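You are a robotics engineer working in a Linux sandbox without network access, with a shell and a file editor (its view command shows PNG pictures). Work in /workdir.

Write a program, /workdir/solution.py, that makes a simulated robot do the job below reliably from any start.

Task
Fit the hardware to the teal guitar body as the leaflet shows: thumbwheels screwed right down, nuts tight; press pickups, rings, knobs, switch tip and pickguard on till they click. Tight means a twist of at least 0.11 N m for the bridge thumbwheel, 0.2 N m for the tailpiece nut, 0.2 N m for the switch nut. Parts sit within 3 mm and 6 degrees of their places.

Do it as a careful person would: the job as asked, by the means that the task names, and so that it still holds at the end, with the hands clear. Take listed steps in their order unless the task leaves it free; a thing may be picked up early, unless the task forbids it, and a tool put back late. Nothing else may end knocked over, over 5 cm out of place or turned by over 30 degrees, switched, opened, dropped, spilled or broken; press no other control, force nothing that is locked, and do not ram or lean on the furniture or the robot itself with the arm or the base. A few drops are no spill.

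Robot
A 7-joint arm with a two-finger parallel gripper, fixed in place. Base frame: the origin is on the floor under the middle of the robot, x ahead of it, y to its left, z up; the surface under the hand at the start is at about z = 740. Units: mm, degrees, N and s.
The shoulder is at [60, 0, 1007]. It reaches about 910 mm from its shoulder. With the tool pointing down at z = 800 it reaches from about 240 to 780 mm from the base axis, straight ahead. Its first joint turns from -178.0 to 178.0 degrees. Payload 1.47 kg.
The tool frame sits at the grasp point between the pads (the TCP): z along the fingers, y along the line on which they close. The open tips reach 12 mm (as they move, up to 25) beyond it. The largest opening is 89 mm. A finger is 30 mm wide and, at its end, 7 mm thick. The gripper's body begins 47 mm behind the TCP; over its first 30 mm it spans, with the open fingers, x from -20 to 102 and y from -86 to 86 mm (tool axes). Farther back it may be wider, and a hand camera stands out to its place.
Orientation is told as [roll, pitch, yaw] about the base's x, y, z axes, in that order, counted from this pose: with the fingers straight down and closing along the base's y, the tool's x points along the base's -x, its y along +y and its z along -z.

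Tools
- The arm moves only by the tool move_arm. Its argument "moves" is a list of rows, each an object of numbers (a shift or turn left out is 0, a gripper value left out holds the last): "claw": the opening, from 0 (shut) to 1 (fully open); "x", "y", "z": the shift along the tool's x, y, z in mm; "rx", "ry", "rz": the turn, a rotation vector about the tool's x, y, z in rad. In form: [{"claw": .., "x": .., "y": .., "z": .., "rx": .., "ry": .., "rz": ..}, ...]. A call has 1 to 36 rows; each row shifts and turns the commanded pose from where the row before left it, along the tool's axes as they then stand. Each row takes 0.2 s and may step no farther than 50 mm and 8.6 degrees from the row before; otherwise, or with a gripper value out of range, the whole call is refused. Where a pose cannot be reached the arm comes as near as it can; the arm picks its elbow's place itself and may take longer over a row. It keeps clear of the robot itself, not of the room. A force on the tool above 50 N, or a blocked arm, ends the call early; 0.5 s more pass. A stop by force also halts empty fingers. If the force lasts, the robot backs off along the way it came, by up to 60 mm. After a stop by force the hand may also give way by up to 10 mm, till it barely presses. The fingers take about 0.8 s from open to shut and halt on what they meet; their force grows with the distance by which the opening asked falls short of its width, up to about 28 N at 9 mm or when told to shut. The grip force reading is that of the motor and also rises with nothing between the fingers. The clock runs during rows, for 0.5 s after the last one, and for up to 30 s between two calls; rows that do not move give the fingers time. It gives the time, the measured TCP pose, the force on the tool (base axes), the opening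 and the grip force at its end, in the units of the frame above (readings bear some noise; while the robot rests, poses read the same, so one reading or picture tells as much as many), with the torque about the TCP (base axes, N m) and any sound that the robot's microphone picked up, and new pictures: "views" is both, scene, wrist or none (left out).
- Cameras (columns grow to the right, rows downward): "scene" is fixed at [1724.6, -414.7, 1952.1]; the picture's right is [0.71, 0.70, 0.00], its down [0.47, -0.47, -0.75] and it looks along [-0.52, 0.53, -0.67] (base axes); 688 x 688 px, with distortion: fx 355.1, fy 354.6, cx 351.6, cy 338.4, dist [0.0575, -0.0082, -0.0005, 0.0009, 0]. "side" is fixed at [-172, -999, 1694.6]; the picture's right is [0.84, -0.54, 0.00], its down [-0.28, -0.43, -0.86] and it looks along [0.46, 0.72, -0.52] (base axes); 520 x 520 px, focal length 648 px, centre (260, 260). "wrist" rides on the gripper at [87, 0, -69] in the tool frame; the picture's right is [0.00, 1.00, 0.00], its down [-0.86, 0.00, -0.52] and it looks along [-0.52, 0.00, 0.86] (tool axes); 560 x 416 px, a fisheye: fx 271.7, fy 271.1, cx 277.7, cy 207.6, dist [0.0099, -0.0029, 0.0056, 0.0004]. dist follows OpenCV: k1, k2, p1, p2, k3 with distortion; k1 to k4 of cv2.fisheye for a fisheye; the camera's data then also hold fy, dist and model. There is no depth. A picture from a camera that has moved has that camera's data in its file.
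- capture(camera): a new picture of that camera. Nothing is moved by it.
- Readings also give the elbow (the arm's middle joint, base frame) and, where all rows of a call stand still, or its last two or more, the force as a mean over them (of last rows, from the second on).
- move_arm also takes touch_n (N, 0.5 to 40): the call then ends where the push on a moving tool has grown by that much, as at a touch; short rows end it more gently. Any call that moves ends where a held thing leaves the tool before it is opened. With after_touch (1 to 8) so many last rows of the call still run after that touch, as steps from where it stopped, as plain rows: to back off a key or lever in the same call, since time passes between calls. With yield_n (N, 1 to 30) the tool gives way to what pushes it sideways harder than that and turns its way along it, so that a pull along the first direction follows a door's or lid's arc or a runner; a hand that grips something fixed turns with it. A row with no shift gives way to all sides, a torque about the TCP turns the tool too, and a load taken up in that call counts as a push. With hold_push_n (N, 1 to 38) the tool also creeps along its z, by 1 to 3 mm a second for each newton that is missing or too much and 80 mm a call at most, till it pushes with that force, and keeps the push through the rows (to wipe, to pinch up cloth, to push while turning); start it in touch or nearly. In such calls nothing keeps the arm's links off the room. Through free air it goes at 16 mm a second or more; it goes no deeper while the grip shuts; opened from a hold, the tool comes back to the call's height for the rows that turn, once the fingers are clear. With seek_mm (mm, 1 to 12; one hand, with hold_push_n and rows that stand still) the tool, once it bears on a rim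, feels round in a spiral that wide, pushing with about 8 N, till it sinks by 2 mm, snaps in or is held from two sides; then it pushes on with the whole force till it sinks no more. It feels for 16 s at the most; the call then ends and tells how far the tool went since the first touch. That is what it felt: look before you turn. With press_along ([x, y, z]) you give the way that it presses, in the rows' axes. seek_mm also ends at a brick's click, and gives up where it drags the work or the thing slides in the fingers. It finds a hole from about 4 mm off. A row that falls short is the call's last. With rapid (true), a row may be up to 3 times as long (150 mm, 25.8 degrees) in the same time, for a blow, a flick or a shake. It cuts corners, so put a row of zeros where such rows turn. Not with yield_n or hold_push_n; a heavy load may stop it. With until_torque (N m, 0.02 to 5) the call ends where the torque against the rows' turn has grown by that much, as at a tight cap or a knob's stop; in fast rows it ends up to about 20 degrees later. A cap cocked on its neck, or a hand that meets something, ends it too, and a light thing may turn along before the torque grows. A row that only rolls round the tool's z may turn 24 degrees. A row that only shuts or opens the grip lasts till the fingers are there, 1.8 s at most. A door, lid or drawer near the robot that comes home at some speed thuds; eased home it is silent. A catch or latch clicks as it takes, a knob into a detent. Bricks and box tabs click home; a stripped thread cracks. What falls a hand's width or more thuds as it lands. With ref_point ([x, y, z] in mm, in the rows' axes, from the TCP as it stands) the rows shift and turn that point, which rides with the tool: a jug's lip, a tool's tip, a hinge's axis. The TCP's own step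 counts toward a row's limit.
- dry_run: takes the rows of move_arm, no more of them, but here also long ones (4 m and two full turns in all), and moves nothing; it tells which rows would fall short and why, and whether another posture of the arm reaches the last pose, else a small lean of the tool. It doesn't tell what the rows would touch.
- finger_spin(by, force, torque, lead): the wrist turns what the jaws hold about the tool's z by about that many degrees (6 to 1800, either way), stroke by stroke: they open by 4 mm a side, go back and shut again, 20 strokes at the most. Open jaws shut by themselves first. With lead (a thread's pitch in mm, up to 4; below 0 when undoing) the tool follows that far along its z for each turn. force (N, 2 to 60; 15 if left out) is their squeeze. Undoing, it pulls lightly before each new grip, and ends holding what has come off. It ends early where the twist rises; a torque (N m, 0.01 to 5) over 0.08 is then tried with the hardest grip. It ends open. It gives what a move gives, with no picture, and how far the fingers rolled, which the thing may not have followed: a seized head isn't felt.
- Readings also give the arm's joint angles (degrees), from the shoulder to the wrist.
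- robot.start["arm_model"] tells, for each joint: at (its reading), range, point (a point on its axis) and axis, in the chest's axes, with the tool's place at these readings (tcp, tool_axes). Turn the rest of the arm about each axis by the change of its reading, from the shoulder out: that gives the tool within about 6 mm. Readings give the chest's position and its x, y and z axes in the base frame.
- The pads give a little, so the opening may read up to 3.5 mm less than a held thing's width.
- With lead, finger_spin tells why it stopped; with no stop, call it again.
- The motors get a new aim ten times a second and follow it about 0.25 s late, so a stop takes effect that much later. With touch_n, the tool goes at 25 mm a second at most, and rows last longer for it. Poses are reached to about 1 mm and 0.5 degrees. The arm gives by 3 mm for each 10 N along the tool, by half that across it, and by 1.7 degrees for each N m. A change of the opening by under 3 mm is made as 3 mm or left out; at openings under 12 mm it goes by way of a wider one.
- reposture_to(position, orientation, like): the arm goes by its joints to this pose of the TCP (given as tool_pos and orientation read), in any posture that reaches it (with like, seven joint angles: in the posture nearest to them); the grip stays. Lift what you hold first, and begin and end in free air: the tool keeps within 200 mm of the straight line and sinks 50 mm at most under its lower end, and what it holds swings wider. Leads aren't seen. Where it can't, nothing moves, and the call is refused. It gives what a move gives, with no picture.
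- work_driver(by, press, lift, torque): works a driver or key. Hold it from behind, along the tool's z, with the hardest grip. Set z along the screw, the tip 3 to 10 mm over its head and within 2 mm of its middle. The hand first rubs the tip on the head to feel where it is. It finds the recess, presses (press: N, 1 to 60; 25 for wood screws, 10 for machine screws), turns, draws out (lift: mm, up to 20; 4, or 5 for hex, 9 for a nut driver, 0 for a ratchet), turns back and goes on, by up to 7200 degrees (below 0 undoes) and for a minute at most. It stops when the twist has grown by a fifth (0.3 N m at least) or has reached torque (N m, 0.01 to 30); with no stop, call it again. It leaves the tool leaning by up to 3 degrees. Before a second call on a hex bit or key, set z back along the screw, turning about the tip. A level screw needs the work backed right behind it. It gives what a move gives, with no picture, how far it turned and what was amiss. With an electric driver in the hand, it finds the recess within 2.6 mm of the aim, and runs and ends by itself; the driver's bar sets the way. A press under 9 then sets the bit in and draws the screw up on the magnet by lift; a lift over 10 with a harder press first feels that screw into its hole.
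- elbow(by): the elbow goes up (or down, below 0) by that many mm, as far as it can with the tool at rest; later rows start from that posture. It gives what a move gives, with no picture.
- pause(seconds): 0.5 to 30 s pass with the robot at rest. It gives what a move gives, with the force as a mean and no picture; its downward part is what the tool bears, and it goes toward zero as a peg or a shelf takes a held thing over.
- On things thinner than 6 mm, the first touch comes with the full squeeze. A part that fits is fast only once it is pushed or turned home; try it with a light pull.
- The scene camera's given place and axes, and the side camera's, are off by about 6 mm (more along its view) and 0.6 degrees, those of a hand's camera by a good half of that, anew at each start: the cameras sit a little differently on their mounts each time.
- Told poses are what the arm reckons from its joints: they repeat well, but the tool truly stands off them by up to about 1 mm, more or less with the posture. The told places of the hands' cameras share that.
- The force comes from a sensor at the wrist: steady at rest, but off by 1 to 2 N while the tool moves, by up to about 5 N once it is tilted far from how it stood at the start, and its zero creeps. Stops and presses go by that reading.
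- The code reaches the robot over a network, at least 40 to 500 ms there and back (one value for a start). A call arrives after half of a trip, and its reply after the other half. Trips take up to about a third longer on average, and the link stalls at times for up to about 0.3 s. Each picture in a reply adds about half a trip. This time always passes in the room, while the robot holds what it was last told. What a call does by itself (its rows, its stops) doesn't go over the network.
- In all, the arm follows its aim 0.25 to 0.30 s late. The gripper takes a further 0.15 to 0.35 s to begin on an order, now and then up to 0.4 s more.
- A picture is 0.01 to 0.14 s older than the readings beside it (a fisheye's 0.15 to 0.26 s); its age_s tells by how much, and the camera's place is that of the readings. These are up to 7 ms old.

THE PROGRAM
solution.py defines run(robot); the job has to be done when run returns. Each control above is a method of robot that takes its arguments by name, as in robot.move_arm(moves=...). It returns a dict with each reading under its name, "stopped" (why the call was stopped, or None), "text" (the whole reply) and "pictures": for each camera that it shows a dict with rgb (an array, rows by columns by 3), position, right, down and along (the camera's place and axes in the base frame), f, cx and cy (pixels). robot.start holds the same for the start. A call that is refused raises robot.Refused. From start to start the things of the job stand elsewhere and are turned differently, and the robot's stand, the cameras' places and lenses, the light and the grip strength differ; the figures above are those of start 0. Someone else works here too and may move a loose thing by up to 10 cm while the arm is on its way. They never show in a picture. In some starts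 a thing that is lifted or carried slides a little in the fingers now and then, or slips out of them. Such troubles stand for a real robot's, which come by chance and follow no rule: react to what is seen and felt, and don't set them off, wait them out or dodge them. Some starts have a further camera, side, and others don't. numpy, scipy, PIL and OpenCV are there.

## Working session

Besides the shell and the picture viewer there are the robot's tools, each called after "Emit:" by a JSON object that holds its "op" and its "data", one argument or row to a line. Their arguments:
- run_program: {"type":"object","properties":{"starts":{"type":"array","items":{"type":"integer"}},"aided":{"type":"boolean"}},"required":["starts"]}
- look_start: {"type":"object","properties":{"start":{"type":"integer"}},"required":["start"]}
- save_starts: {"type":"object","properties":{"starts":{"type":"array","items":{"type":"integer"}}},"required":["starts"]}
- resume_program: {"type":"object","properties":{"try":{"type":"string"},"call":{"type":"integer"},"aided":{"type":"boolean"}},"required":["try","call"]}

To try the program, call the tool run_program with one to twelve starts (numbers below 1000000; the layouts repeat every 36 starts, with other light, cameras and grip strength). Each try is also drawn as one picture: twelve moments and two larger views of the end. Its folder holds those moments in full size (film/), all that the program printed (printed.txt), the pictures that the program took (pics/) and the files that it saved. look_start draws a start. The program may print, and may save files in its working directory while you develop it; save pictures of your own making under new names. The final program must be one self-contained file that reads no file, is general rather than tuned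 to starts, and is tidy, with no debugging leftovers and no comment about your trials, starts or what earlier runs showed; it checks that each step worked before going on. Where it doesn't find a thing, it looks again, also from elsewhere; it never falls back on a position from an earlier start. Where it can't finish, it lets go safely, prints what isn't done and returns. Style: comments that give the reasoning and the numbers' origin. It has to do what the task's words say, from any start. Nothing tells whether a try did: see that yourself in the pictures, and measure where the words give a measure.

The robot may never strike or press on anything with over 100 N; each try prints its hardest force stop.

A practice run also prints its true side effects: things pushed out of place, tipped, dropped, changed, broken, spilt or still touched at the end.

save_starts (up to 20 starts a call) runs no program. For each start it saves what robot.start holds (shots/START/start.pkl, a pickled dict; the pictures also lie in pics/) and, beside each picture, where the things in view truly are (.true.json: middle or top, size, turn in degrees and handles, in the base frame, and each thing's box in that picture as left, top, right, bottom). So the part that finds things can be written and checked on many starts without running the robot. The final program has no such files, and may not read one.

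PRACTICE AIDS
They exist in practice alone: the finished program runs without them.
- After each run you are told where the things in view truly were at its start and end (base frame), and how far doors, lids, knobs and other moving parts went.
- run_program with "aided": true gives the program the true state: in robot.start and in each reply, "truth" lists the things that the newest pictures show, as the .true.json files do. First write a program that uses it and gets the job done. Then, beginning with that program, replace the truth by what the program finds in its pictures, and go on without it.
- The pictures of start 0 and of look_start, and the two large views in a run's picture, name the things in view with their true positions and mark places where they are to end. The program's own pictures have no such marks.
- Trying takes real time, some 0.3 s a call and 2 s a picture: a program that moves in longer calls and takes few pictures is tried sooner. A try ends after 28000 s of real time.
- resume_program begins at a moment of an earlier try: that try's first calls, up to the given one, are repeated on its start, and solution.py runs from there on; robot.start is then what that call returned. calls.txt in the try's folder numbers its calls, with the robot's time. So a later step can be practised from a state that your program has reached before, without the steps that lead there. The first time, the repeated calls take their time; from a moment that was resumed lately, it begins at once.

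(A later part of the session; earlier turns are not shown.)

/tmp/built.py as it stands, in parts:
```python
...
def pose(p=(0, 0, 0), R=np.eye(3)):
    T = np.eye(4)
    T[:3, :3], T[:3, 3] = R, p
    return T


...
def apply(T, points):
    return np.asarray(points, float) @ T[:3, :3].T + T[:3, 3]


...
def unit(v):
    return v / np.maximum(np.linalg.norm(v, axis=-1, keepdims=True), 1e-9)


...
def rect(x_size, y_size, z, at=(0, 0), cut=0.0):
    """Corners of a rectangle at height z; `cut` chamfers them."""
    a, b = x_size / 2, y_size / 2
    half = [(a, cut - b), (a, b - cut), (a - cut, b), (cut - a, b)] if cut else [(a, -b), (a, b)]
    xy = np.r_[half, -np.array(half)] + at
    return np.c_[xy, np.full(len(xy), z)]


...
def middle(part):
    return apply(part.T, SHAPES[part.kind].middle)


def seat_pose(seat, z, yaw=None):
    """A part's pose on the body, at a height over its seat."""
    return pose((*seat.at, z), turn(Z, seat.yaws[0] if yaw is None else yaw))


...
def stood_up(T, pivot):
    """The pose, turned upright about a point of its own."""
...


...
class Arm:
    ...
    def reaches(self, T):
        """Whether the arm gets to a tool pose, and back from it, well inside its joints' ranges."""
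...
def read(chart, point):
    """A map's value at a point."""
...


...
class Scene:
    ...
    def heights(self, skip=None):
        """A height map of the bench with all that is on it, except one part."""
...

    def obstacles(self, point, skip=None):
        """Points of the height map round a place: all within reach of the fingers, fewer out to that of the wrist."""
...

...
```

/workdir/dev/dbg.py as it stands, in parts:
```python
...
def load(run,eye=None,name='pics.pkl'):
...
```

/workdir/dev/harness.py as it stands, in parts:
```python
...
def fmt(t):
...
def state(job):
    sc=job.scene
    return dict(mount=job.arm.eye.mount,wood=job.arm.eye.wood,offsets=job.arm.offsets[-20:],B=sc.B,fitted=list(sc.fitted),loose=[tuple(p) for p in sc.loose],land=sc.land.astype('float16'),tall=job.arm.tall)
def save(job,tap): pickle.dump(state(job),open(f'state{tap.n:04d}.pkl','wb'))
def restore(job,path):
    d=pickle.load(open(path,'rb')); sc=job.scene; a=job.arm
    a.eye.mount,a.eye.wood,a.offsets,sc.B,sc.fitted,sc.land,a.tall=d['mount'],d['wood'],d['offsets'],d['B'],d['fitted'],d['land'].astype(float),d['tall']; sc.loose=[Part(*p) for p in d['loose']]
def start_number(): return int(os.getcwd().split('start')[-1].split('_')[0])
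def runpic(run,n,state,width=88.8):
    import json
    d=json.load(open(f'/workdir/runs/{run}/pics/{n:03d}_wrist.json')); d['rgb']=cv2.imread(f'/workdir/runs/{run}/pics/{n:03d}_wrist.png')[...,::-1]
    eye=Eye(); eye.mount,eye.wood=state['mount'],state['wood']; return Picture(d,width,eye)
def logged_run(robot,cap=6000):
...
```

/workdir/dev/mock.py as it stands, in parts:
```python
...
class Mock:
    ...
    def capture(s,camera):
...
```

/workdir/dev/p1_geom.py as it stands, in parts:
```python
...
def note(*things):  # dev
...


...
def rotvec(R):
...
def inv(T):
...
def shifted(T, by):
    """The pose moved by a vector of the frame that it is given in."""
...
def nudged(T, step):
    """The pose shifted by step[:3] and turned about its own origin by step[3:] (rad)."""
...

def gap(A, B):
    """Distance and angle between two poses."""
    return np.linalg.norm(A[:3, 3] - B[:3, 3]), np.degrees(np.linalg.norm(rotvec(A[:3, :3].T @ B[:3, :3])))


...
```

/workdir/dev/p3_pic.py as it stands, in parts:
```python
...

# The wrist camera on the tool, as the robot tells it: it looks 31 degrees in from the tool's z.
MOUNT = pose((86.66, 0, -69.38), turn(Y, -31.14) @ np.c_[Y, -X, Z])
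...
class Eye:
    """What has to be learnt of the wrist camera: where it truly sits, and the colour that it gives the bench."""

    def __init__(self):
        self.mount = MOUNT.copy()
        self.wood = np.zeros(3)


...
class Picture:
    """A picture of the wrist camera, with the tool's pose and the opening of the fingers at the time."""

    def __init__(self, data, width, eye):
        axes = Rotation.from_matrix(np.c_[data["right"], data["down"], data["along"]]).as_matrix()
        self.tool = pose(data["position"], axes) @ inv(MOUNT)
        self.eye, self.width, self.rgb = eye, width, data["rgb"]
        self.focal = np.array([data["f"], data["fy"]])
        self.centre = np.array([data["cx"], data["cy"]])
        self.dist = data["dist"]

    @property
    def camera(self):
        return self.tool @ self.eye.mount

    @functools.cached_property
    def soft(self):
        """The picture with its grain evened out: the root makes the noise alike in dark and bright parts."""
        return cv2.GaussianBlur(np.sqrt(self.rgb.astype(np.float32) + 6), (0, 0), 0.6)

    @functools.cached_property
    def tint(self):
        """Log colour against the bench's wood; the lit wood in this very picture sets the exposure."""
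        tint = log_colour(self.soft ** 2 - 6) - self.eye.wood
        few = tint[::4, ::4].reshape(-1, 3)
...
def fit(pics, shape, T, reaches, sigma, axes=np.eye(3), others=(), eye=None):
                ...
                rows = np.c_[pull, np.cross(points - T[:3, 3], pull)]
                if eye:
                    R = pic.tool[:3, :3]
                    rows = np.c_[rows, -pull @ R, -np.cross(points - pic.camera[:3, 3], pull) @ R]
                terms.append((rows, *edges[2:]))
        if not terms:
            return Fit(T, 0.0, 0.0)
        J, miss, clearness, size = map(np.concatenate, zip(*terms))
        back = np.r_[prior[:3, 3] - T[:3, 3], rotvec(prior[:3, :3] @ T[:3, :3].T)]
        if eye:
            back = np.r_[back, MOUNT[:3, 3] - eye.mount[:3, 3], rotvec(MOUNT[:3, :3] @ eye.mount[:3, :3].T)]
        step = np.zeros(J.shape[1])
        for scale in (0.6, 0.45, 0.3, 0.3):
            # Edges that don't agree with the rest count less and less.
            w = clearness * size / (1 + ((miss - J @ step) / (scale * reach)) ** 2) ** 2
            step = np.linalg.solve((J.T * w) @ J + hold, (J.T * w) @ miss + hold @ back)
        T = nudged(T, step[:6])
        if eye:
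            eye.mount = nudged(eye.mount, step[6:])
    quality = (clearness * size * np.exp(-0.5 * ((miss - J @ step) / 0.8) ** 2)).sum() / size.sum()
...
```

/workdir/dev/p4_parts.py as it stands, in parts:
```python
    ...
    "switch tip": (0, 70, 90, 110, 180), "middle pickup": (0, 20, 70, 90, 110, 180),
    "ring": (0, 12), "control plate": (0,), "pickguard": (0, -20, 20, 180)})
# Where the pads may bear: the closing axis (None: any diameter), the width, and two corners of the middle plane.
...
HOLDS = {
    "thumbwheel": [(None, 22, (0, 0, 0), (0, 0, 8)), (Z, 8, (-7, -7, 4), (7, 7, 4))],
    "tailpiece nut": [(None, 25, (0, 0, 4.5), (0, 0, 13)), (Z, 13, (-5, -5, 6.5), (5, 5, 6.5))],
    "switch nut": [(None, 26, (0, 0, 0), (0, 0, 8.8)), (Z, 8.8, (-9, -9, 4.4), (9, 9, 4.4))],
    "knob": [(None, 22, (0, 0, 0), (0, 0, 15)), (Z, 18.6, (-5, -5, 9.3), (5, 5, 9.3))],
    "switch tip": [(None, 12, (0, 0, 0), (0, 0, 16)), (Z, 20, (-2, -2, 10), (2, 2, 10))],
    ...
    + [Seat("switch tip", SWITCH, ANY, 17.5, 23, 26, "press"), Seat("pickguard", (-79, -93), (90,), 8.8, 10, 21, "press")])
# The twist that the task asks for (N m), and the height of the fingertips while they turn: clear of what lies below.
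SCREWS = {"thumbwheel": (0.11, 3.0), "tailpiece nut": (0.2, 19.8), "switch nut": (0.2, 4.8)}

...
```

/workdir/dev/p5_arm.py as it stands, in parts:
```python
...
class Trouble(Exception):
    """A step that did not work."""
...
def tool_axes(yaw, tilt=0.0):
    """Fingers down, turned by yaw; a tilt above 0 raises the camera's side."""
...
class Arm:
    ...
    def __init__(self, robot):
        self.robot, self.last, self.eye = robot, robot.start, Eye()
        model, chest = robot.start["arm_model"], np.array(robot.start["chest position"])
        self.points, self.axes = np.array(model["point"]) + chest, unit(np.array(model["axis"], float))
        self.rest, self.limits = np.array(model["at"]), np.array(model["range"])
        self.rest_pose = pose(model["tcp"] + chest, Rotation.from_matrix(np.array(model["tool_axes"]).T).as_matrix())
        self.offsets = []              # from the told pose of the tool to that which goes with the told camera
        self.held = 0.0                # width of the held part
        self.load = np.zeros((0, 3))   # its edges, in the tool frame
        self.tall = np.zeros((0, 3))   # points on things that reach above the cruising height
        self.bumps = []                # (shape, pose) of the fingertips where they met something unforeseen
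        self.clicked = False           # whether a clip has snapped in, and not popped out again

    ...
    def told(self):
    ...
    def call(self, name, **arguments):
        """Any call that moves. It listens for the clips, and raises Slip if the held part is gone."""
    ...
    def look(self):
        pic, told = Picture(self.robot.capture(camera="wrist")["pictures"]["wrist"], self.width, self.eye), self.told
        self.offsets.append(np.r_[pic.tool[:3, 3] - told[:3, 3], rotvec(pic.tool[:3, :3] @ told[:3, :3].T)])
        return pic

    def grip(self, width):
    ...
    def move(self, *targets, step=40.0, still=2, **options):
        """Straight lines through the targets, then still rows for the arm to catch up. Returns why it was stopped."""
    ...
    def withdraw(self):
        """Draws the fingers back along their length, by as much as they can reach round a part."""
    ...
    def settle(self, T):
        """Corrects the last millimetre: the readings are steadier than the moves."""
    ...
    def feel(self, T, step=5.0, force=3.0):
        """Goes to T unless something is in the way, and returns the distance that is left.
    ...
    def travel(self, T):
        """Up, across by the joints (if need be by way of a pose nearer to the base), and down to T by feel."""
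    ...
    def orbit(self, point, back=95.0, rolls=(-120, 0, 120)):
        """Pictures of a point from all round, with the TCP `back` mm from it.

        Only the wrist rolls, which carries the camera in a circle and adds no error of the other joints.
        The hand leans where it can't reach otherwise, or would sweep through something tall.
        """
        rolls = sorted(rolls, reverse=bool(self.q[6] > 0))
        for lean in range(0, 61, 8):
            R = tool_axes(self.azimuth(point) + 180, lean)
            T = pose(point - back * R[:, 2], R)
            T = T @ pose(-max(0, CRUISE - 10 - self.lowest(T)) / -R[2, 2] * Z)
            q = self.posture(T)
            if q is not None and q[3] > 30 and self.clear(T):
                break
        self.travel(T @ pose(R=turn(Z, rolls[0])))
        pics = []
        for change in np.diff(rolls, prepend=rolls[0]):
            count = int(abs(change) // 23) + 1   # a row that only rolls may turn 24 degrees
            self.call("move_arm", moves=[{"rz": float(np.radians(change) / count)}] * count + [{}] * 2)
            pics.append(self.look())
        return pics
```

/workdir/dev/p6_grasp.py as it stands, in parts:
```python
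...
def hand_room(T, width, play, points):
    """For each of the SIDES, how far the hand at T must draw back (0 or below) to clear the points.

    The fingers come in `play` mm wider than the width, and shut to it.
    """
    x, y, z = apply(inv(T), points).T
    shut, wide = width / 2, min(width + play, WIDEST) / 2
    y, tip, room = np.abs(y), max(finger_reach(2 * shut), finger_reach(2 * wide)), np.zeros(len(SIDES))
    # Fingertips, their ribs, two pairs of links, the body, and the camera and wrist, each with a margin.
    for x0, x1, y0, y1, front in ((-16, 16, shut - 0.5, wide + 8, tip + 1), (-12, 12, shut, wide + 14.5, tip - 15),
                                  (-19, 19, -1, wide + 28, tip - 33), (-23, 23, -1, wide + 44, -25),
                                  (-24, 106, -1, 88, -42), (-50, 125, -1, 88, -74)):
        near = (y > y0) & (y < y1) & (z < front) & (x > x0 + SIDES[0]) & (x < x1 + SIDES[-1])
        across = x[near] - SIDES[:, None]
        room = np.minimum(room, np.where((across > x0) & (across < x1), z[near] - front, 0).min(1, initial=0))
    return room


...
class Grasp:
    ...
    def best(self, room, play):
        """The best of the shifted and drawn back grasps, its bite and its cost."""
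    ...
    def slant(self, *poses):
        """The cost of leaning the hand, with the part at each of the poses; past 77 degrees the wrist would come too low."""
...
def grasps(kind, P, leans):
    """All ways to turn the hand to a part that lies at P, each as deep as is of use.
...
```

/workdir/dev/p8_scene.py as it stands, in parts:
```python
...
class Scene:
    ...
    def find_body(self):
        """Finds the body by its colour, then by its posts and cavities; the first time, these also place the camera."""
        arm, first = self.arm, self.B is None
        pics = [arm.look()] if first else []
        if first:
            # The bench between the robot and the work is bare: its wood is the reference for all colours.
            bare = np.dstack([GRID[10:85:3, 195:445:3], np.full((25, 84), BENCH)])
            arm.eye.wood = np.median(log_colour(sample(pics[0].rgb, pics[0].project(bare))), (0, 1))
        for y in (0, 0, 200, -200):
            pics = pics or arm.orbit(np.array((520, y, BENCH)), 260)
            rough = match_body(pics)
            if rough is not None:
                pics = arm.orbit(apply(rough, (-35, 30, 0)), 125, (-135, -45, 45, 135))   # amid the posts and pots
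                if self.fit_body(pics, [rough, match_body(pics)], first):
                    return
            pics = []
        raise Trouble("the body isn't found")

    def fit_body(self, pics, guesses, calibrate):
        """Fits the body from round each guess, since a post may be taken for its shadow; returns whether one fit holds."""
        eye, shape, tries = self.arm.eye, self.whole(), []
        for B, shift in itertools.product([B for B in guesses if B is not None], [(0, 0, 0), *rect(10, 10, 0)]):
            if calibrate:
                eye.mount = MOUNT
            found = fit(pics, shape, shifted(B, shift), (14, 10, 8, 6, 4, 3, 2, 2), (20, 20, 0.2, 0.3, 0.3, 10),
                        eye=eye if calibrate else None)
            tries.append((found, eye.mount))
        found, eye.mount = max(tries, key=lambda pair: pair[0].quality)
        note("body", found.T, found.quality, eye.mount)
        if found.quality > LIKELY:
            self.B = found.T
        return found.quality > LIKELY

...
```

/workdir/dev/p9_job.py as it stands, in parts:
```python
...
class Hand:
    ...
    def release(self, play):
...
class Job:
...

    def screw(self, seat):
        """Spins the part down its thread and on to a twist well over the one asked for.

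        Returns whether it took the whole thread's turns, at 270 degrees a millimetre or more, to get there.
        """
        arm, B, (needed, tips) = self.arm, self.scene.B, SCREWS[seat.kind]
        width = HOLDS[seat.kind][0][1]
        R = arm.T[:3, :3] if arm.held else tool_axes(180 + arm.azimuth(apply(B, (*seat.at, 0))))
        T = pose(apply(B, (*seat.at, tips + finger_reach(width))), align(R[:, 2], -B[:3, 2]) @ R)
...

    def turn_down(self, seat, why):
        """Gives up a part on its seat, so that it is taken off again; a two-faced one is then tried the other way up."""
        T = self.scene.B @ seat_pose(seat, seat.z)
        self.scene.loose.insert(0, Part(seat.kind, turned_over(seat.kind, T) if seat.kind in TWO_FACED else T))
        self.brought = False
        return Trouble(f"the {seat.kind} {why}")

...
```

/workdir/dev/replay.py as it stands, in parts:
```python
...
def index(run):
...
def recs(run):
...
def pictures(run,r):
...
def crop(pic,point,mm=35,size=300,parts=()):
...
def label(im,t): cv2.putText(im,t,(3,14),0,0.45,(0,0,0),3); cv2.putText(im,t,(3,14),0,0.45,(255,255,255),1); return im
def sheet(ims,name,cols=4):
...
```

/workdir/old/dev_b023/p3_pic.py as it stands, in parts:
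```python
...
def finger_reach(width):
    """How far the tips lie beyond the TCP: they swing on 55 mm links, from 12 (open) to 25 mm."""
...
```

```bash
cd /workdir; cat > /tmp/a.py <<'E'
from replay import *
run='024_start558'; R={r['n']:r for r in recs(run)}
ims=[]
for n in (668,694):
    r=R[n]; P=pictures(run,r)
    ims+=[label(crop(p,np.array([722,415,755.]),130,420),str(n)) for p in P]
sheet(ims,'a',3)
print([(p[0],middle(Part(*p)).round()) for p in R[668]['before']['loose']])
E
cd dev; python - < /tmp/a.py
```

```text
[('pickguard', array([ 701., -279.,  758.])), ('knob', array([377., 340., 750.])), ('switch nut', array([473., 307., 750.])), ('knob', array([539., 352., 759.])), ('switch tip', array([641., 362., 756.])), ('knob', array([527., 454., 758.]))]
```

View /workdir/v/a.png

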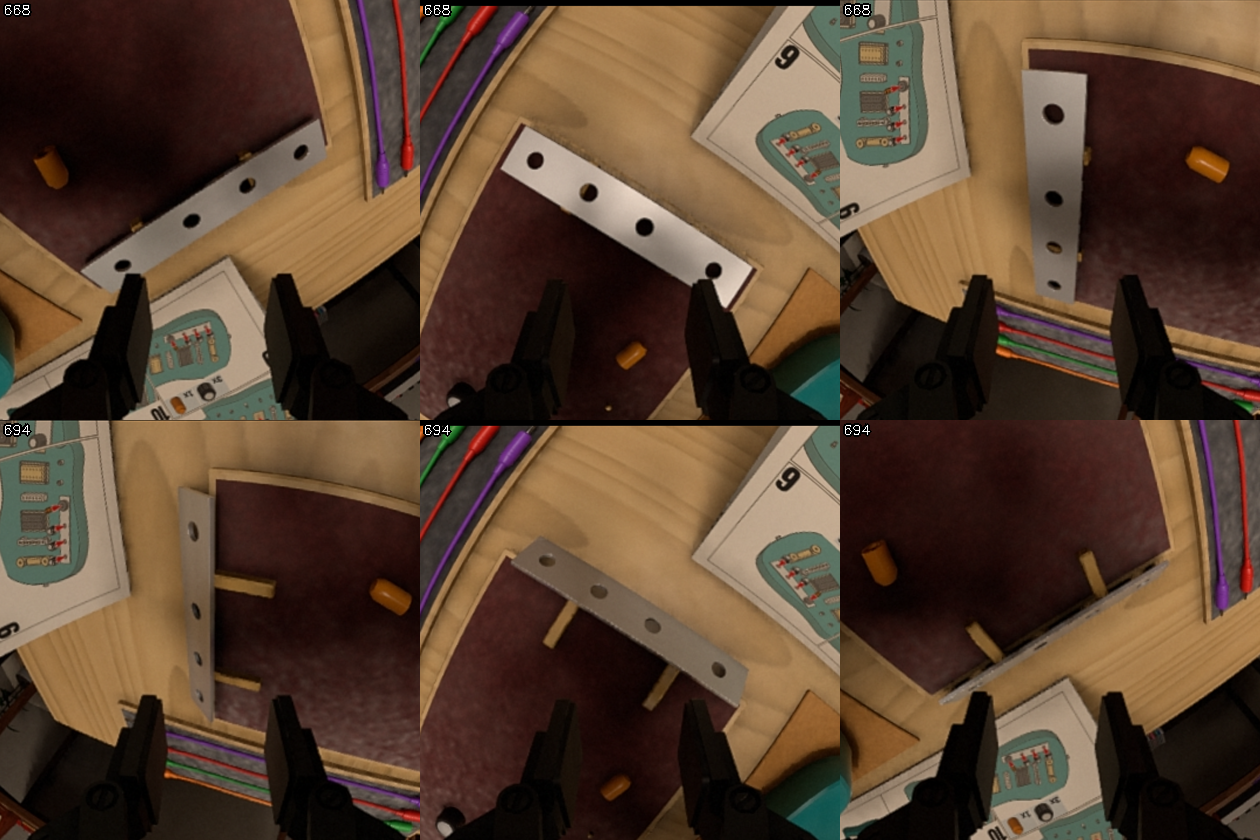

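```bash
cd /workdir; cat > /tmp/b.py <<'E'
from replay import *
import p6_grasp
class FakeRobot:
    class Refused(Exception): pass
    def __init__(s,n):
        s.start=pickle.load(open(f'/workdir/shots/{n%36}/start.pkl','rb'))
def job_at(run,n):
    st=sorted(glob.glob(f'/workdir/runs/{run}/state*.pkl')); f=[x for x in st if int(x[-8:-4])<=n][-1]
    job=Job(FakeRobot(int(run.split('start')[1]))); restore(job,f); return job
E
cp /tmp/b.py dev/offline.py; cat > /tmp/a.py <<'E'
from offline import *
run='024_start558'; R={r['n']:r for r in recs(run)}
job=job_at(run,660); sc=job.scene; hand=job.hand
part=Part(*R[668]['result']); part=part._replace(T=stood_up(part.T,SHAPES[part.kind].middle)); sc.loose=[p for p in sc.loose if p.kind!='control plate']
seat=STEPS[11]; B=sc.B; P=part.T
print(job.arm.points[:2], open(f'/workdir/runs/{run}/all.txt').readline())
here,there=sc.obstacles(middle(part),part),sc.obstacles(apply(B,(*seat.at,0)),part)
rows=[]
for g in grasps(part.kind,P,range(-55,56,5)):
    room=g.room(P,here,8); gr,bite,cost=g.best(room,8)
    if bite<1: continue
    T=P@gr.G
    if not job.arm.reaches(T): continue
    for fall in (0,4,8):
        D=B@seat_pose(seat,fall); gr,b2,c2=g.best(np.minimum(room,g.room(D,there,4)),8)
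        rows.append((g.slant(P,D)+fall/4+c2,bite,b2,fall,g.handicap,fmt(P@gr.G),job.arm.reaches(D@gr.G),job.arm.reaches(P@gr.G),job.arm.reaches(P@gr.G@pose(-8*Z))))
rows.sort(key=lambda r:r[0])
for r in rows[:12]: print(*map(fmt,r))
print()
for r in [r for r in rows if r[4]==0][:8]: print(*map(fmt,r))
h=sc.heights(part); im=np.clip((h-735)*2.5,0,255).astype(np.uint8); cv2.imwrite('/workdir/v/a.png',cv2.resize(im,None,fx=2,fy=2,interpolation=0))
E
cd dev; python - < /tmp/a.py
```

```text
[[  59.9    0.  1007. ]
 [  59.9    0.  1007. ]] #2 t5 reposture_to n=0  p=[567.0 104.0 908.9] o=[0.0 0.1 56.6] F=[-0.2 0.3 0.3] w=88.8 

7.47 2.06 2.06 8 2.00 (714.1 406.4 779.1 -170.0 4.9 -89.0) True True True
7.47 2.06 2.06 8 2.00 (714.1 406.4 779.1 170.0 -4.9 91.0) True True True
7.58 2.00 2.00 8 2.00 (713.8 411.0 780.7 169.7 -14.8 92.8) True True True
7.66 1.83 1.83 8 2.00 (713.9 412.3 780.1 169.8 -9.8 91.9) True True True
7.79 1.83 1.83 8 2.00 (713.9 416.0 780.1 169.8 -9.8 91.9) True True True
7.94 1.82 1.82 8 2.00 (713.9 404.4 780.2 169.8 -9.8 91.9) True True True
8.44 2.00 2.00 8 2.00 (713.7 431.0 780.7 169.7 -14.8 92.8) True True True
8.47 2.05 2.05 8 2.00 (714.1 386.4 779.1 -170.0 4.9 -89.0) True True True
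8.47 2.05 2.05 8 2.00 (714.1 386.4 779.1 170.0 -4.9 91.0) True True True
8.52 2.00 2.00 8 2.00 (713.8 391.0 780.7 169.7 -14.8 92.8) True True True
8.76 1.82 1.82 8 2.00 (713.9 389.2 780.3 -169.8 9.8 -88.1) True True True
8.95 1.82 1.82 8 2.00 (713.9 384.4 780.2 -169.8 9.8 -88.1) True True True
```

View /workdir/v/a.png

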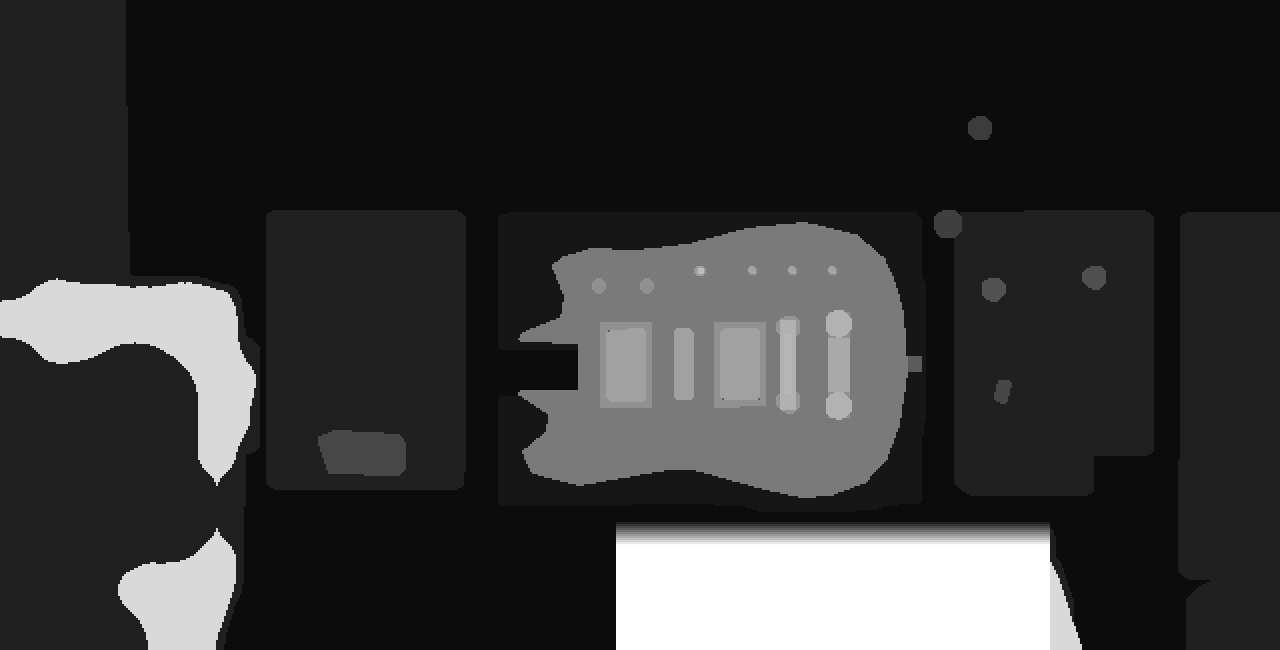

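```bash
cd /workdir; ls runs/024_start558/ runs/024_start558/film; python - <<'E'
import cv2,glob,numpy as np
fs=sorted(glob.glob('/workdir/runs/024_start552/film/*.png')); print([(f.split('/')[-1],cv2.imread(f).shape) for f in fs])
E
```

```text
runs/024_start558/:
all.txt
calls.txt
film
film.png
index.pkl
log.txt
pics
printed.txt
rec.pkl
solution.py
state0010.pkl
state0092.pkl
state0136.pkl
state0178.pkl
state0248.pkl
state0293.pkl
state0366.pkl
state0417.pkl
state0499.pkl
state0551.pkl
state0605.pkl
state0658.pkl

runs/024_start558/film:
00_0s.png
01_40s.png
02_101s.png
03_126s.png
04_269s.png
05_461s.png
06_636s.png
07_998s.png
08_1375s.png
09_1606s.png
10_1877s.png
11_2085s.png
[('00_0s.png', (400, 640, 3)), ('01_39s.png', (400, 640, 3)), ('02_102s.png', (400, 640, 3)), ('03_143s.png', (400, 640, 3)), ('04_313s.png', (400, 640, 3)), ('05_497s.png', (400, 640, 3)), ('06_840s.png', (400, 640, 3)), ('07_1194s.png', (400, 640, 3)), ('08_1548s.png', (400, 640, 3)), ('09_1808s.png', (400, 640, 3)), ('10_2167s.png', (400, 640, 3)), ('11_2445s.png', (400, 640, 3))]
```

View /workdir/runs/024_start552/film.png

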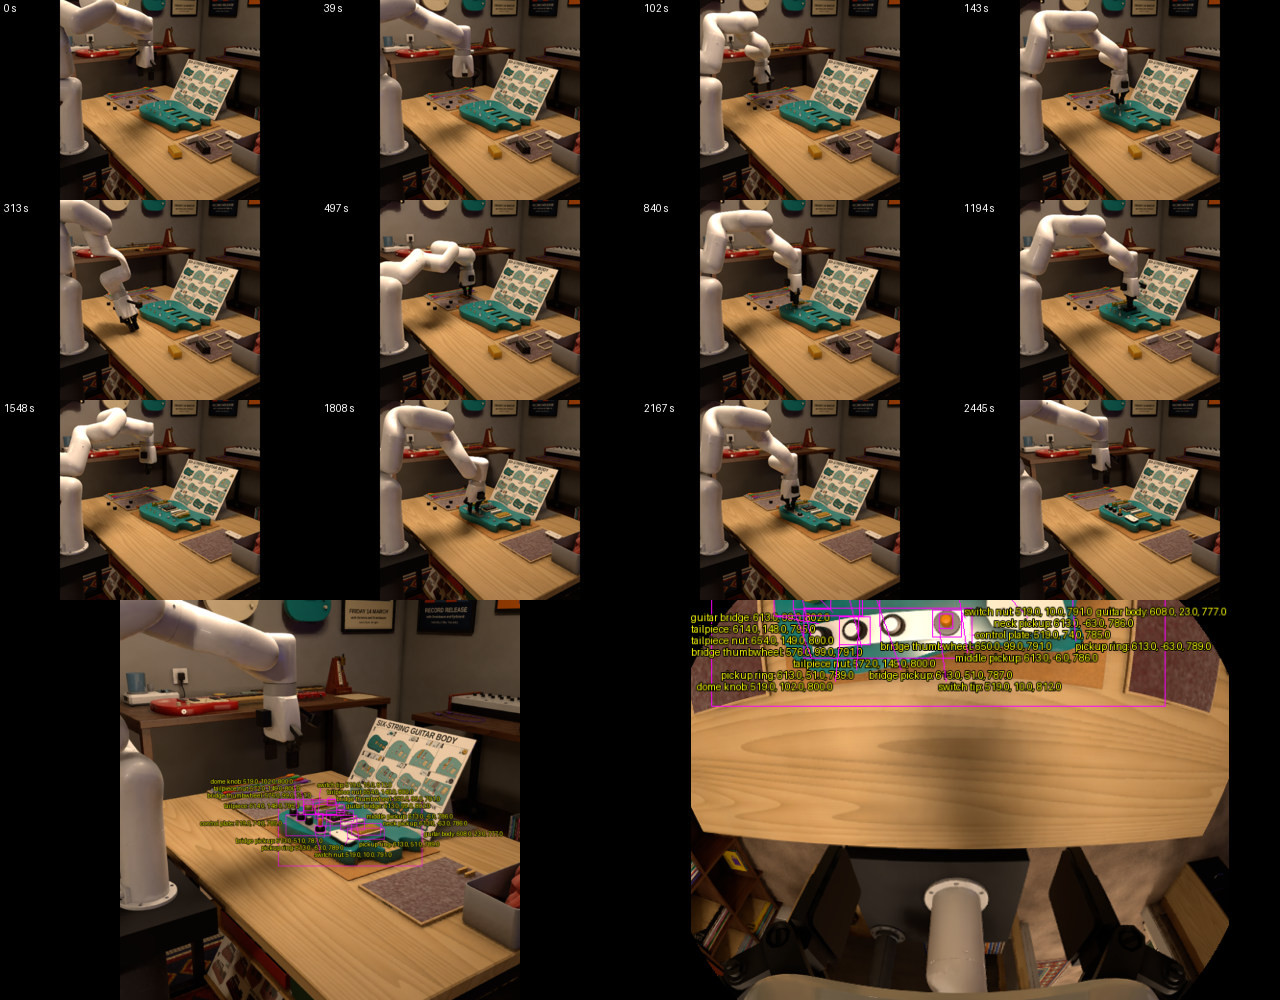

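```bash
cd /workdir; cat > /tmp/a.py <<'E'
from offline import *
ims=[]
for n in range(36):
    s=pickle.load(open(f'/workdir/shots/{n}/start.pkl','rb'))
    if 'side' not in s['pictures']: continue
    d=s['pictures']['side']; R=np.c_[d['right'],d['down'],d['along']]; C=pose(d['position'],R)
    T=pose(s['tool_pos'],Rotation.from_euler('xyz',s['orientation'],degrees=True).as_matrix()@DOWN)
    def pr(p):
        q=apply(inv(C)@T,p); return q[...,:2]/q[...,2:]*d['f']+(d['cx'],d['cy'])
    v=T[:3,:3].T@unit(C[:3,3]-T[:3,3]); c=pr(np.array([20,0,-70.])); k=5*np.linalg.norm(C[:3,3]-T[:3,3])/d['f']/2.2
    M=np.array([[k,0,300-k*c[0]],[0,k,350-k*c[1]]]); im=cv2.warpAffine(np.ascontiguousarray(d['rgb'][...,::-1]),M,(600,700),flags=cv2.INTER_CUBIC)
    for z,ys,col in ((-47,172,(0,0,255)),(-80,110,(0,255,0)),(-120,110,(0,255,0)),(12,103,(255,0,0))):
        p=pr(rect(76 if z<0 else 30,ys,z)); cv2.polylines(im,[np.round(np.c_[p,np.ones(4)]@M.T).astype(np.int32)],True,col,1)
    ims.append((abs(v[0]),label(im,f'{n} {v.round(2)}')))
ims.sort(key=lambda t:-t[0]); print([round(t[0],2) for t in ims]); sheet([i for _,i in ims[:2]],'a',2)
E
cd dev; python - < /tmp/a.py
```

```text
[np.float64(0.63), np.float64(0.57), np.float64(0.56), np.float64(0.56), np.float64(0.56), np.float64(0.56), np.float64(0.53), np.float64(0.52), np.float64(0.51), np.float64(0.5), np.float64(0.5), np.float64(0.49), np.float64(0.47), np.float64(0.45), np.float64(0.44), np.float64(0.43), np.float64(0.42), np.float64(0.42), np.float64(0.4), np.float64(0.39), np.float64(0.39), np.float64(0.39), np.float64(0.39), np.float64(0.36), np.float64(0.36), np.float64(0.27), np.float64(0.25), np.float64(0.22), np.float64(0.22), np.float64(0.2), np.float64(0.17), np.float64(0.12), np.float64(0.11), np.float64(0.08), np.float64(0.07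), np.float64(0.05)]
```

View /workdir/v/a.png

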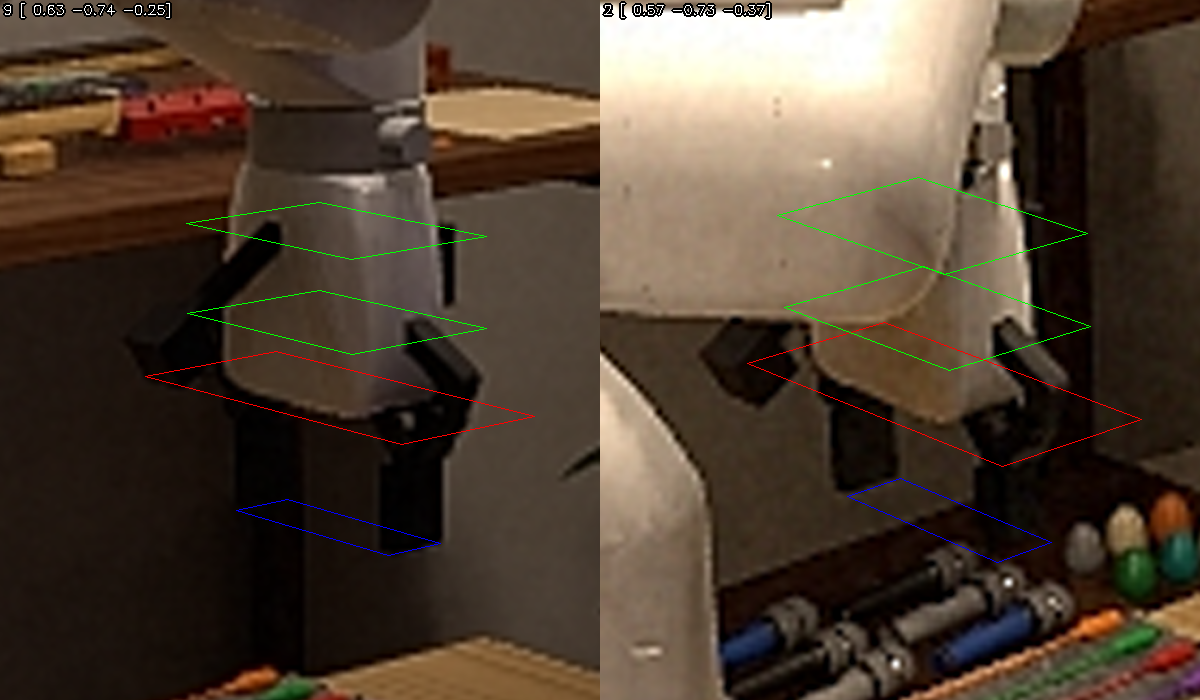

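```bash
cd /workdir/dev; cat > /tmp/ed.py <<'E'
import sys
def sub(f,a,b):
    s=open('/workdir/dev/'+f).read(); assert s.count(a)==1,(f,s.count(a),a); open('/workdir/dev/'+f,'w').write(s.replace(a,b))
E
cp /tmp/ed.py ed.py; cat > /tmp/a.py <<'E'
from ed import sub
sub('p1_geom.py','''def gap(A, B):''','''def nudge_between(A, B):
    """The step that nudges pose A into pose B."""
    return np.r_[B[:3, 3] - A[:3, 3], rotvec(B[:3, :3] @ A[:3, :3].T)]


def gap(A, B):''')
sub('p3_pic.py','''# The wrist camera on the tool, as the robot tells it: it looks 31 degrees in from the tool's z.''','''# Where the wrist camera is meant to sit on the tool: it looks 31 degrees in from the tool's z.''')
sub('p3_pic.py','''    """What has to be learnt of the wrist camera: where it truly sits, and the colour that it gives the bench."""

    def __init__(self):
        self.mount = MOUNT.copy()
        self.wood = np.zeros(3)
''','''    """What has to be learnt of the wrist camera."""

    def __init__(self):
        self.told = MOUNT         # where on the tool the robot takes it to sit
        self.mount = MOUNT        # where it truly sits
        self.wood = np.zeros(3)   # the colour that it gives the bench
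''')
sub('p3_pic.py','''    """A picture of the wrist camera, with the tool's pose and the opening of the fingers at the time."""
''','''    """A picture of the wrist camera, with its told place and the opening of the fingers at the time."""
''')
sub('p3_pic.py','''        self.tool = pose(data["position"], axes) @ inv(MOUNT)
''','''        self.place = pose(data["position"], axes)
''')
sub('p3_pic.py','''    @property
    def camera(self):''','''    @property
    def tool(self):
        return self.place @ inv(self.eye.told)

    @property
    def camera(self):''')
sub('p3_pic.py','''        back = np.r_[prior[:3, 3] - T[:3, 3], rotvec(prior[:3, :3] @ T[:3, :3].T)]
        if eye:
            back = np.r_[back, MOUNT[:3, 3] - eye.mount[:3, 3], rotvec(MOUNT[:3, :3] @ eye.mount[:3, :3].T)]
''','''        back = np.r_[nudge_between(T, prior), nudge_between(eye.mount, MOUNT) if eye else ()]
''')
sub('p5_arm.py','''        self.offsets = []              # from the told pose of the tool to that which goes with the told camera
''','''        self.offsets = []              # the readings' bias: from the tool's pose as read to its pose by the pictures
''')
sub('p5_arm.py','''        pic, told = Picture(self.robot.capture(camera="wrist")["pictures"]["wrist"], self.width, self.eye), self.told
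        self.offsets.append(np.r_[pic.tool[:3, 3] - told[:3, 3], rotvec(pic.tool[:3, :3] @ told[:3, :3].T)])
        return pic
''','''        return Picture(self.robot.capture(camera="wrist")["pictures"]["wrist"], self.width, self.eye)
''')
sub('p5_arm.py','''        pics = []
        for change in np.diff(rolls, prepend=rolls[0]):''','''        pics, readings = [], []
        for change in np.diff(rolls, prepend=rolls[0]):''')
sub('p5_arm.py','''            pics.append(self.look())
        return pics''','''            pics.append(self.look())
            readings.append(self.told)
        if not self.offsets:
            # Round a full circle the readings' bias cancels, which leaves the camera's told place on the tool.
            steps = [nudge_between(MOUNT, inv(told) @ pic.place) for told, pic in zip(readings, pics)]
            self.eye.told = nudged(MOUNT, np.mean(steps, 0))
        self.offsets += [nudge_between(told, pic.tool) for told, pic in zip(readings, pics)]
        return pics''')
sub('p6_grasp.py','''    # Fingertips, their ribs, two pairs of links, the body, and the camera and wrist, each with a margin.
''','''    # Fingertips, their ribs, two pairs of links, the body, and the camera and wrist, each with a margin.
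    # Only the open links span the told 172 mm; the body itself is some 105 mm wide.
    flank = max(wide + 44, 60)
''')
sub('p6_grasp.py','(-24, 106, -1, 88, -42), (-50, 125, -1, 88, -74)):','(-24, 106, -1, flank, -42), (-50, 125, -1, flank, -74)):')
sub('p4_parts.py','"control plate": (0,), "pickguard"','"control plate": (0, -18, 18, -35, 35), "pickguard"')
sub('p4_parts.py','''# The twist that the task asks for (N m), and the height of the fingertips while they turn: clear of what lies below.
SCREWS = {"thumbwheel": (0.11, 3.0), "tailpiece nut": (0.2, 19.8), "switch nut": (0.2, 4.8)}''','''# The twist that the task asks for (N m), and the height that the fingertips go down to for turning. At a tailpiece nut
# they are meant to stop short of it, on the hump that they have to sweep over: the nut ends only 3.8 mm above that.
SCREWS = {"thumbwheel": (0.11, 3.0), "tailpiece nut": (0.2, 17.0), "switch nut": (0.2, 4.8)}''')
s=open('/workdir/dev/p9_job.py').read()
a=s.index('    def screw(self, seat):'); b=s.index('    def turn_down(')
s=s[:a]+'''    def straddle(self, seat, width):
        """Lowers the open fingers round a part on its thread, in line with the tailpiece so that one can feel its hump."""
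        arm, tips = self.arm, SCREWS[seat.kind][1]
        T = self.scene.B @ pose((*seat.at, tips + finger_reach(width)), tool_axes(90 if arm.q[6] > 0 else -90))
        if gap(T, arm.T)[0] > 20:
            arm.grip(width + 8)
            arm.travel(shifted(T, 25 * Z))
        else:
            arm.move(pose(T[:3, 3] + 6 * Z, arm.T[:3, :3]), shifted(T, 6 * Z))
        if arm.feel(shifted(T, 6 * Z), step=2) < 2:
            arm.settle(shifted(T, 6 * Z))
        if arm.feel(T, step=1, force=2) > 4:
            raise Trouble(f"the fingers don't get round the {seat.kind}")
        note("straddle", arm.T[:3, 3] - T[:3, 3], arm.told[2, 3])

    def screw(self, seat):
        """Spins the part down its thread and on to a twist well over the one asked for.

        Returns whether it took the whole thread's turns, at 270 degrees a millimetre or more, to get there.
        """
        arm, needed, width = self.arm, SCREWS[seat.kind][0], HOLDS[seat.kind][0][1]
        if arm.held:
            self.hand.release(8)
        # The longest thread takes some 2300 degrees and the pads slip at about 0.27 N m, so fingers that have rolled
        # far more are slipping, and the margin of twist is then made smaller.
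        rolled = 0.0
        while rolled < 5000:
            self.straddle(seat, width)
            margin = float(np.interp(rolled, (2800, 4200), (0.07, 0.01)))
            # The part travels down between the pads; a token lead has the robot tell why it stopped.
            reply = arm.call("finger_spin", by=1800, force=15, torque=needed + margin, lead=0.1)
            rolled += max(abs(reply["fingers rolled"]), 100)
            # The fingers end some 10 mm wider than what they held; a bare post would resist, too.
            if arm.width < width + 4:
                arm.grip(width + 8)
                raise Trouble(f"the {seat.kind} isn't between the fingers")
            if "torque asked for" in str(reply["stopped"]):
                arm.withdraw()
                return rolled > 270 * (seat.on - seat.z)
        raise self.turn_down(seat, "doesn't get tight")

'''+s[b:]
open('/workdir/dev/p9_job.py','w').write(s)
sub('harness.py',"return dict(mount=job.arm.eye.mount,","return dict(told=job.arm.eye.told,mount=job.arm.eye.mount,")
sub('harness.py',"    a.eye.mount,a.eye.wood,a.offsets","    a.eye.told=d.get('told',MOUNT); a.eye.mount,a.eye.wood,a.offsets")
sub('replay.py',"eye=Eye(); eye.mount,","eye=Eye(); eye.told=r['before'].get('told',MOUNT); eye.mount,")
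E
python - < /tmp/a.py; grep -n 'note("body"' p8_scene.py; sed -i 's/note("body", found.T, found.quality, eye.mount)/note("body", found.T, found.quality, eye.mount, eye.told)/' p8_scene.py
```

```text
94:        note("body", found.T, found.quality, eye.mount)
```

Emit:
{"op": "save_starts", "data": {
  "starts": [1000,1001,1002,1003,1004,1005,1006,1007,1008,1009,1010,1011,1012,1013,1014,1015,1016,1017,1018,1019]
}}

```text
shots/1000: start.pkl, pics/000_scene.true.json, pics/000_wrist.true.json, pics/000_side.true.json
shots/1001: start.pkl, pics/000_scene.true.json, pics/000_wrist.true.json, pics/000_side.true.json
shots/1002: start.pkl, pics/000_scene.true.json, pics/000_wrist.true.json, pics/000_side.true.json
shots/1003: start.pkl, pics/000_scene.true.json, pics/000_wrist.true.json, pics/000_side.true.json
shots/1004: start.pkl, pics/000_scene.true.json, pics/000_wrist.true.json, pics/000_side.true.json
shots/1005: start.pkl, pics/000_scene.true.json, pics/000_wrist.true.json, pics/000_side.true.json
shots/1006: start.pkl, pics/000_scene.true.json, pics/000_wrist.true.json, pics/000_side.true.json
shots/1007: start.pkl, pics/000_scene.true.json, pics/000_wrist.true.json, pics/000_side.true.json
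shots/1008: start.pkl, pics/000_scene.true.json, pics/000_wrist.true.json, pics/000_side.true.json
shots/1009: start.pkl, pics/000_scene.true.json, pics/000_wrist.true.json, pics/000_side.true.json
shots/1010: start.pkl, pics/000_scene.true.json, pics/000_wrist.true.json, pics/000_side.true.json
shots/1011: start.pkl, pics/000_scene.true.json, pics/000_wrist.true.json, pics/000_side.true.json
shots/1012: start.pkl, pics/000_scene.true.json, pics/000_wrist.true.json, pics/000_side.true.json
shots/1013: start.pkl, pics/000_scene.true.json, pics/000_wrist.true.json, pics/000_side.true.json
shots/1014: start.pkl, pics/000_scene.true.json, pics/000_wrist.true.json, pics/000_side.true.json
shots/1015: start.pkl, pics/000_scene.true.json, pics/000_wrist.true.json, pics/000_side.true.json
shots/1016: start.pkl, pics/000_scene.true.json, pics/000_wrist.true.json, pics/000_side.true.json
shots/1017: start.pkl, pics/000_scene.true.json, pics/000_wrist.true.json, pics/000_side.true.json
shots/1018: start.pkl, pics/000_scene.true.json, pics/000_wrist.true.json, pics/000_side.true.json
shots/1019: start.pkl, pics/000_scene.true.json, pics/000_wrist.true.json, pics/000_side.true.json
```

Emit:
{"op": "save_starts", "data": {
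  "starts": [1020,1021,1022,1023,1024,1025,1026,1027,1028,1029,1030,1031,1032,1033,1034,1035,1036,1037,1038,1039]
}}

```text
shots/1020: start.pkl, pics/000_scene.true.json, pics/000_wrist.true.json, pics/000_side.true.json
shots/1021: start.pkl, pics/000_scene.true.json, pics/000_wrist.true.json, pics/000_side.true.json
shots/1022: start.pkl, pics/000_scene.true.json, pics/000_wrist.true.json, pics/000_side.true.json
shots/1023: start.pkl, pics/000_scene.true.json, pics/000_wrist.true.json, pics/000_side.true.json
shots/1024: start.pkl, pics/000_scene.true.json, pics/000_wrist.true.json, pics/000_side.true.json
shots/1025: start.pkl, pics/000_scene.true.json, pics/000_wrist.true.json, pics/000_side.true.json
shots/1026: start.pkl, pics/000_scene.true.json, pics/000_wrist.true.json, pics/000_side.true.json
shots/1027: start.pkl, pics/000_scene.true.json, pics/000_wrist.true.json, pics/000_side.true.json
shots/1028: start.pkl, pics/000_scene.true.json, pics/000_wrist.true.json, pics/000_side.true.json
shots/1029: start.pkl, pics/000_scene.true.json, pics/000_wrist.true.json, pics/000_side.true.json
shots/1030: start.pkl, pics/000_scene.true.json, pics/000_wrist.true.json, pics/000_side.true.json
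shots/1031: start.pkl, pics/000_scene.true.json, pics/000_wrist.true.json, pics/000_side.true.json
shots/1032: start.pkl, pics/000_scene.true.json, pics/000_wrist.true.json, pics/000_side.true.json
shots/1033: start.pkl, pics/000_scene.true.json, pics/000_wrist.true.json, pics/000_side.true.json
shots/1034: start.pkl, pics/000_scene.true.json, pics/000_wrist.true.json, pics/000_side.true.json
shots/1035: start.pkl, pics/000_scene.true.json, pics/000_wrist.true.json, pics/000_side.true.json
shots/1036: start.pkl, pics/000_scene.true.json, pics/000_wrist.true.json, pics/000_side.true.json
shots/1037: start.pkl, pics/000_scene.true.json, pics/000_wrist.true.json, pics/000_side.true.json
shots/1038: start.pkl, pics/000_scene.true.json, pics/000_wrist.true.json, pics/000_side.true.json
shots/1039: start.pkl, pics/000_scene.true.json, pics/000_wrist.true.json, pics/000_side.true.json
```

Emit:
{"op": "save_starts", "data": {
  "starts": [1040,1041,1042,1043,1044,1045,1046,1047,1048,1049,1050,1051,1052,1053,1054,1055,1056,1057,1058,1059]
}}

```text
shots/1040: start.pkl, pics/000_scene.true.json, pics/000_wrist.true.json, pics/000_side.true.json
shots/1041: start.pkl, pics/000_scene.true.json, pics/000_wrist.true.json, pics/000_side.true.json
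shots/1042: start.pkl, pics/000_scene.true.json, pics/000_wrist.true.json, pics/000_side.true.json
shots/1043: start.pkl, pics/000_scene.true.json, pics/000_wrist.true.json, pics/000_side.true.json
shots/1044: start.pkl, pics/000_scene.true.json, pics/000_wrist.true.json, pics/000_side.true.json
shots/1045: start.pkl, pics/000_scene.true.json, pics/000_wrist.true.json, pics/000_side.true.json
shots/1046: start.pkl, pics/000_scene.true.json, pics/000_wrist.true.json, pics/000_side.true.json
shots/1047: start.pkl, pics/000_scene.true.json, pics/000_wrist.true.json, pics/000_side.true.json
shots/1048: start.pkl, pics/000_scene.true.json, pics/000_wrist.true.json, pics/000_side.true.json
shots/1049: start.pkl, pics/000_scene.true.json, pics/000_wrist.true.json, pics/000_side.true.json
shots/1050: start.pkl, pics/000_scene.true.json, pics/000_wrist.true.json, pics/000_side.true.json
shots/1051: start.pkl, pics/000_scene.true.json, pics/000_wrist.true.json, pics/000_side.true.json
shots/1052: start.pkl, pics/000_scene.true.json, pics/000_wrist.true.json, pics/000_side.true.json
shots/1053: start.pkl, pics/000_scene.true.json, pics/000_wrist.true.json, pics/000_side.true.json
shots/1054: start.pkl, pics/000_scene.true.json, pics/000_wrist.true.json, pics/000_side.true.json
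shots/1055: start.pkl, pics/000_scene.true.json, pics/000_wrist.true.json, pics/000_side.true.json
shots/1056: start.pkl, pics/000_scene.true.json, pics/000_wrist.true.json, pics/000_side.true.json
shots/1057: start.pkl, pics/000_scene.true.json, pics/000_wrist.true.json, pics/000_side.true.json
shots/1058: start.pkl, pics/000_scene.true.json, pics/000_wrist.true.json, pics/000_side.true.json
shots/1059: start.pkl, pics/000_scene.true.json, pics/000_wrist.true.json, pics/000_side.true.json
```

Emit:
{"op": "save_starts", "data": {
  "starts": [1060,1061,1062,1063,1064,1065,1066,1067,1068,1069,1070,1071,1072,1073,1074,1075,1076,1077,1078,1079]
}}

```text
shots/1060: start.pkl, pics/000_scene.true.json, pics/000_wrist.true.json, pics/000_side.true.json
shots/1061: start.pkl, pics/000_scene.true.json, pics/000_wrist.true.json, pics/000_side.true.json
shots/1062: start.pkl, pics/000_scene.true.json, pics/000_wrist.true.json, pics/000_side.true.json
shots/1063: start.pkl, pics/000_scene.true.json, pics/000_wrist.true.json, pics/000_side.true.json
shots/1064: start.pkl, pics/000_scene.true.json, pics/000_wrist.true.json, pics/000_side.true.json
shots/1065: start.pkl, pics/000_scene.true.json, pics/000_wrist.true.json, pics/000_side.true.json
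shots/1066: start.pkl, pics/000_scene.true.json, pics/000_wrist.true.json, pics/000_side.true.json
shots/1067: start.pkl, pics/000_scene.true.json, pics/000_wrist.true.json, pics/000_side.true.json
shots/1068: start.pkl, pics/000_scene.true.json, pics/000_wrist.true.json, pics/000_side.true.json
shots/1069: start.pkl, pics/000_scene.true.json, pics/000_wrist.true.json, pics/000_side.true.json
shots/1070: start.pkl, pics/000_scene.true.json, pics/000_wrist.true.json, pics/000_side.true.json
shots/1071: start.pkl, pics/000_scene.true.json, pics/000_wrist.true.json, pics/000_side.true.json
shots/1072: start.pkl, pics/000_scene.true.json, pics/000_wrist.true.json, pics/000_side.true.json
shots/1073: start.pkl, pics/000_scene.true.json, pics/000_wrist.true.json, pics/000_side.true.json
shots/1074: start.pkl, pics/000_scene.true.json, pics/000_wrist.true.json, pics/000_side.true.json
shots/1075: start.pkl, pics/000_scene.true.json, pics/000_wrist.true.json, pics/000_side.true.json
shots/1076: start.pkl, pics/000_scene.true.json, pics/000_wrist.true.json, pics/000_side.true.json
shots/1077: start.pkl, pics/000_scene.true.json, pics/000_wrist.true.json, pics/000_side.true.json
shots/1078: start.pkl, pics/000_scene.true.json, pics/000_wrist.true.json, pics/000_side.true.json
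shots/1079: start.pkl, pics/000_scene.true.json, pics/000_wrist.true.json, pics/000_side.true.json
```

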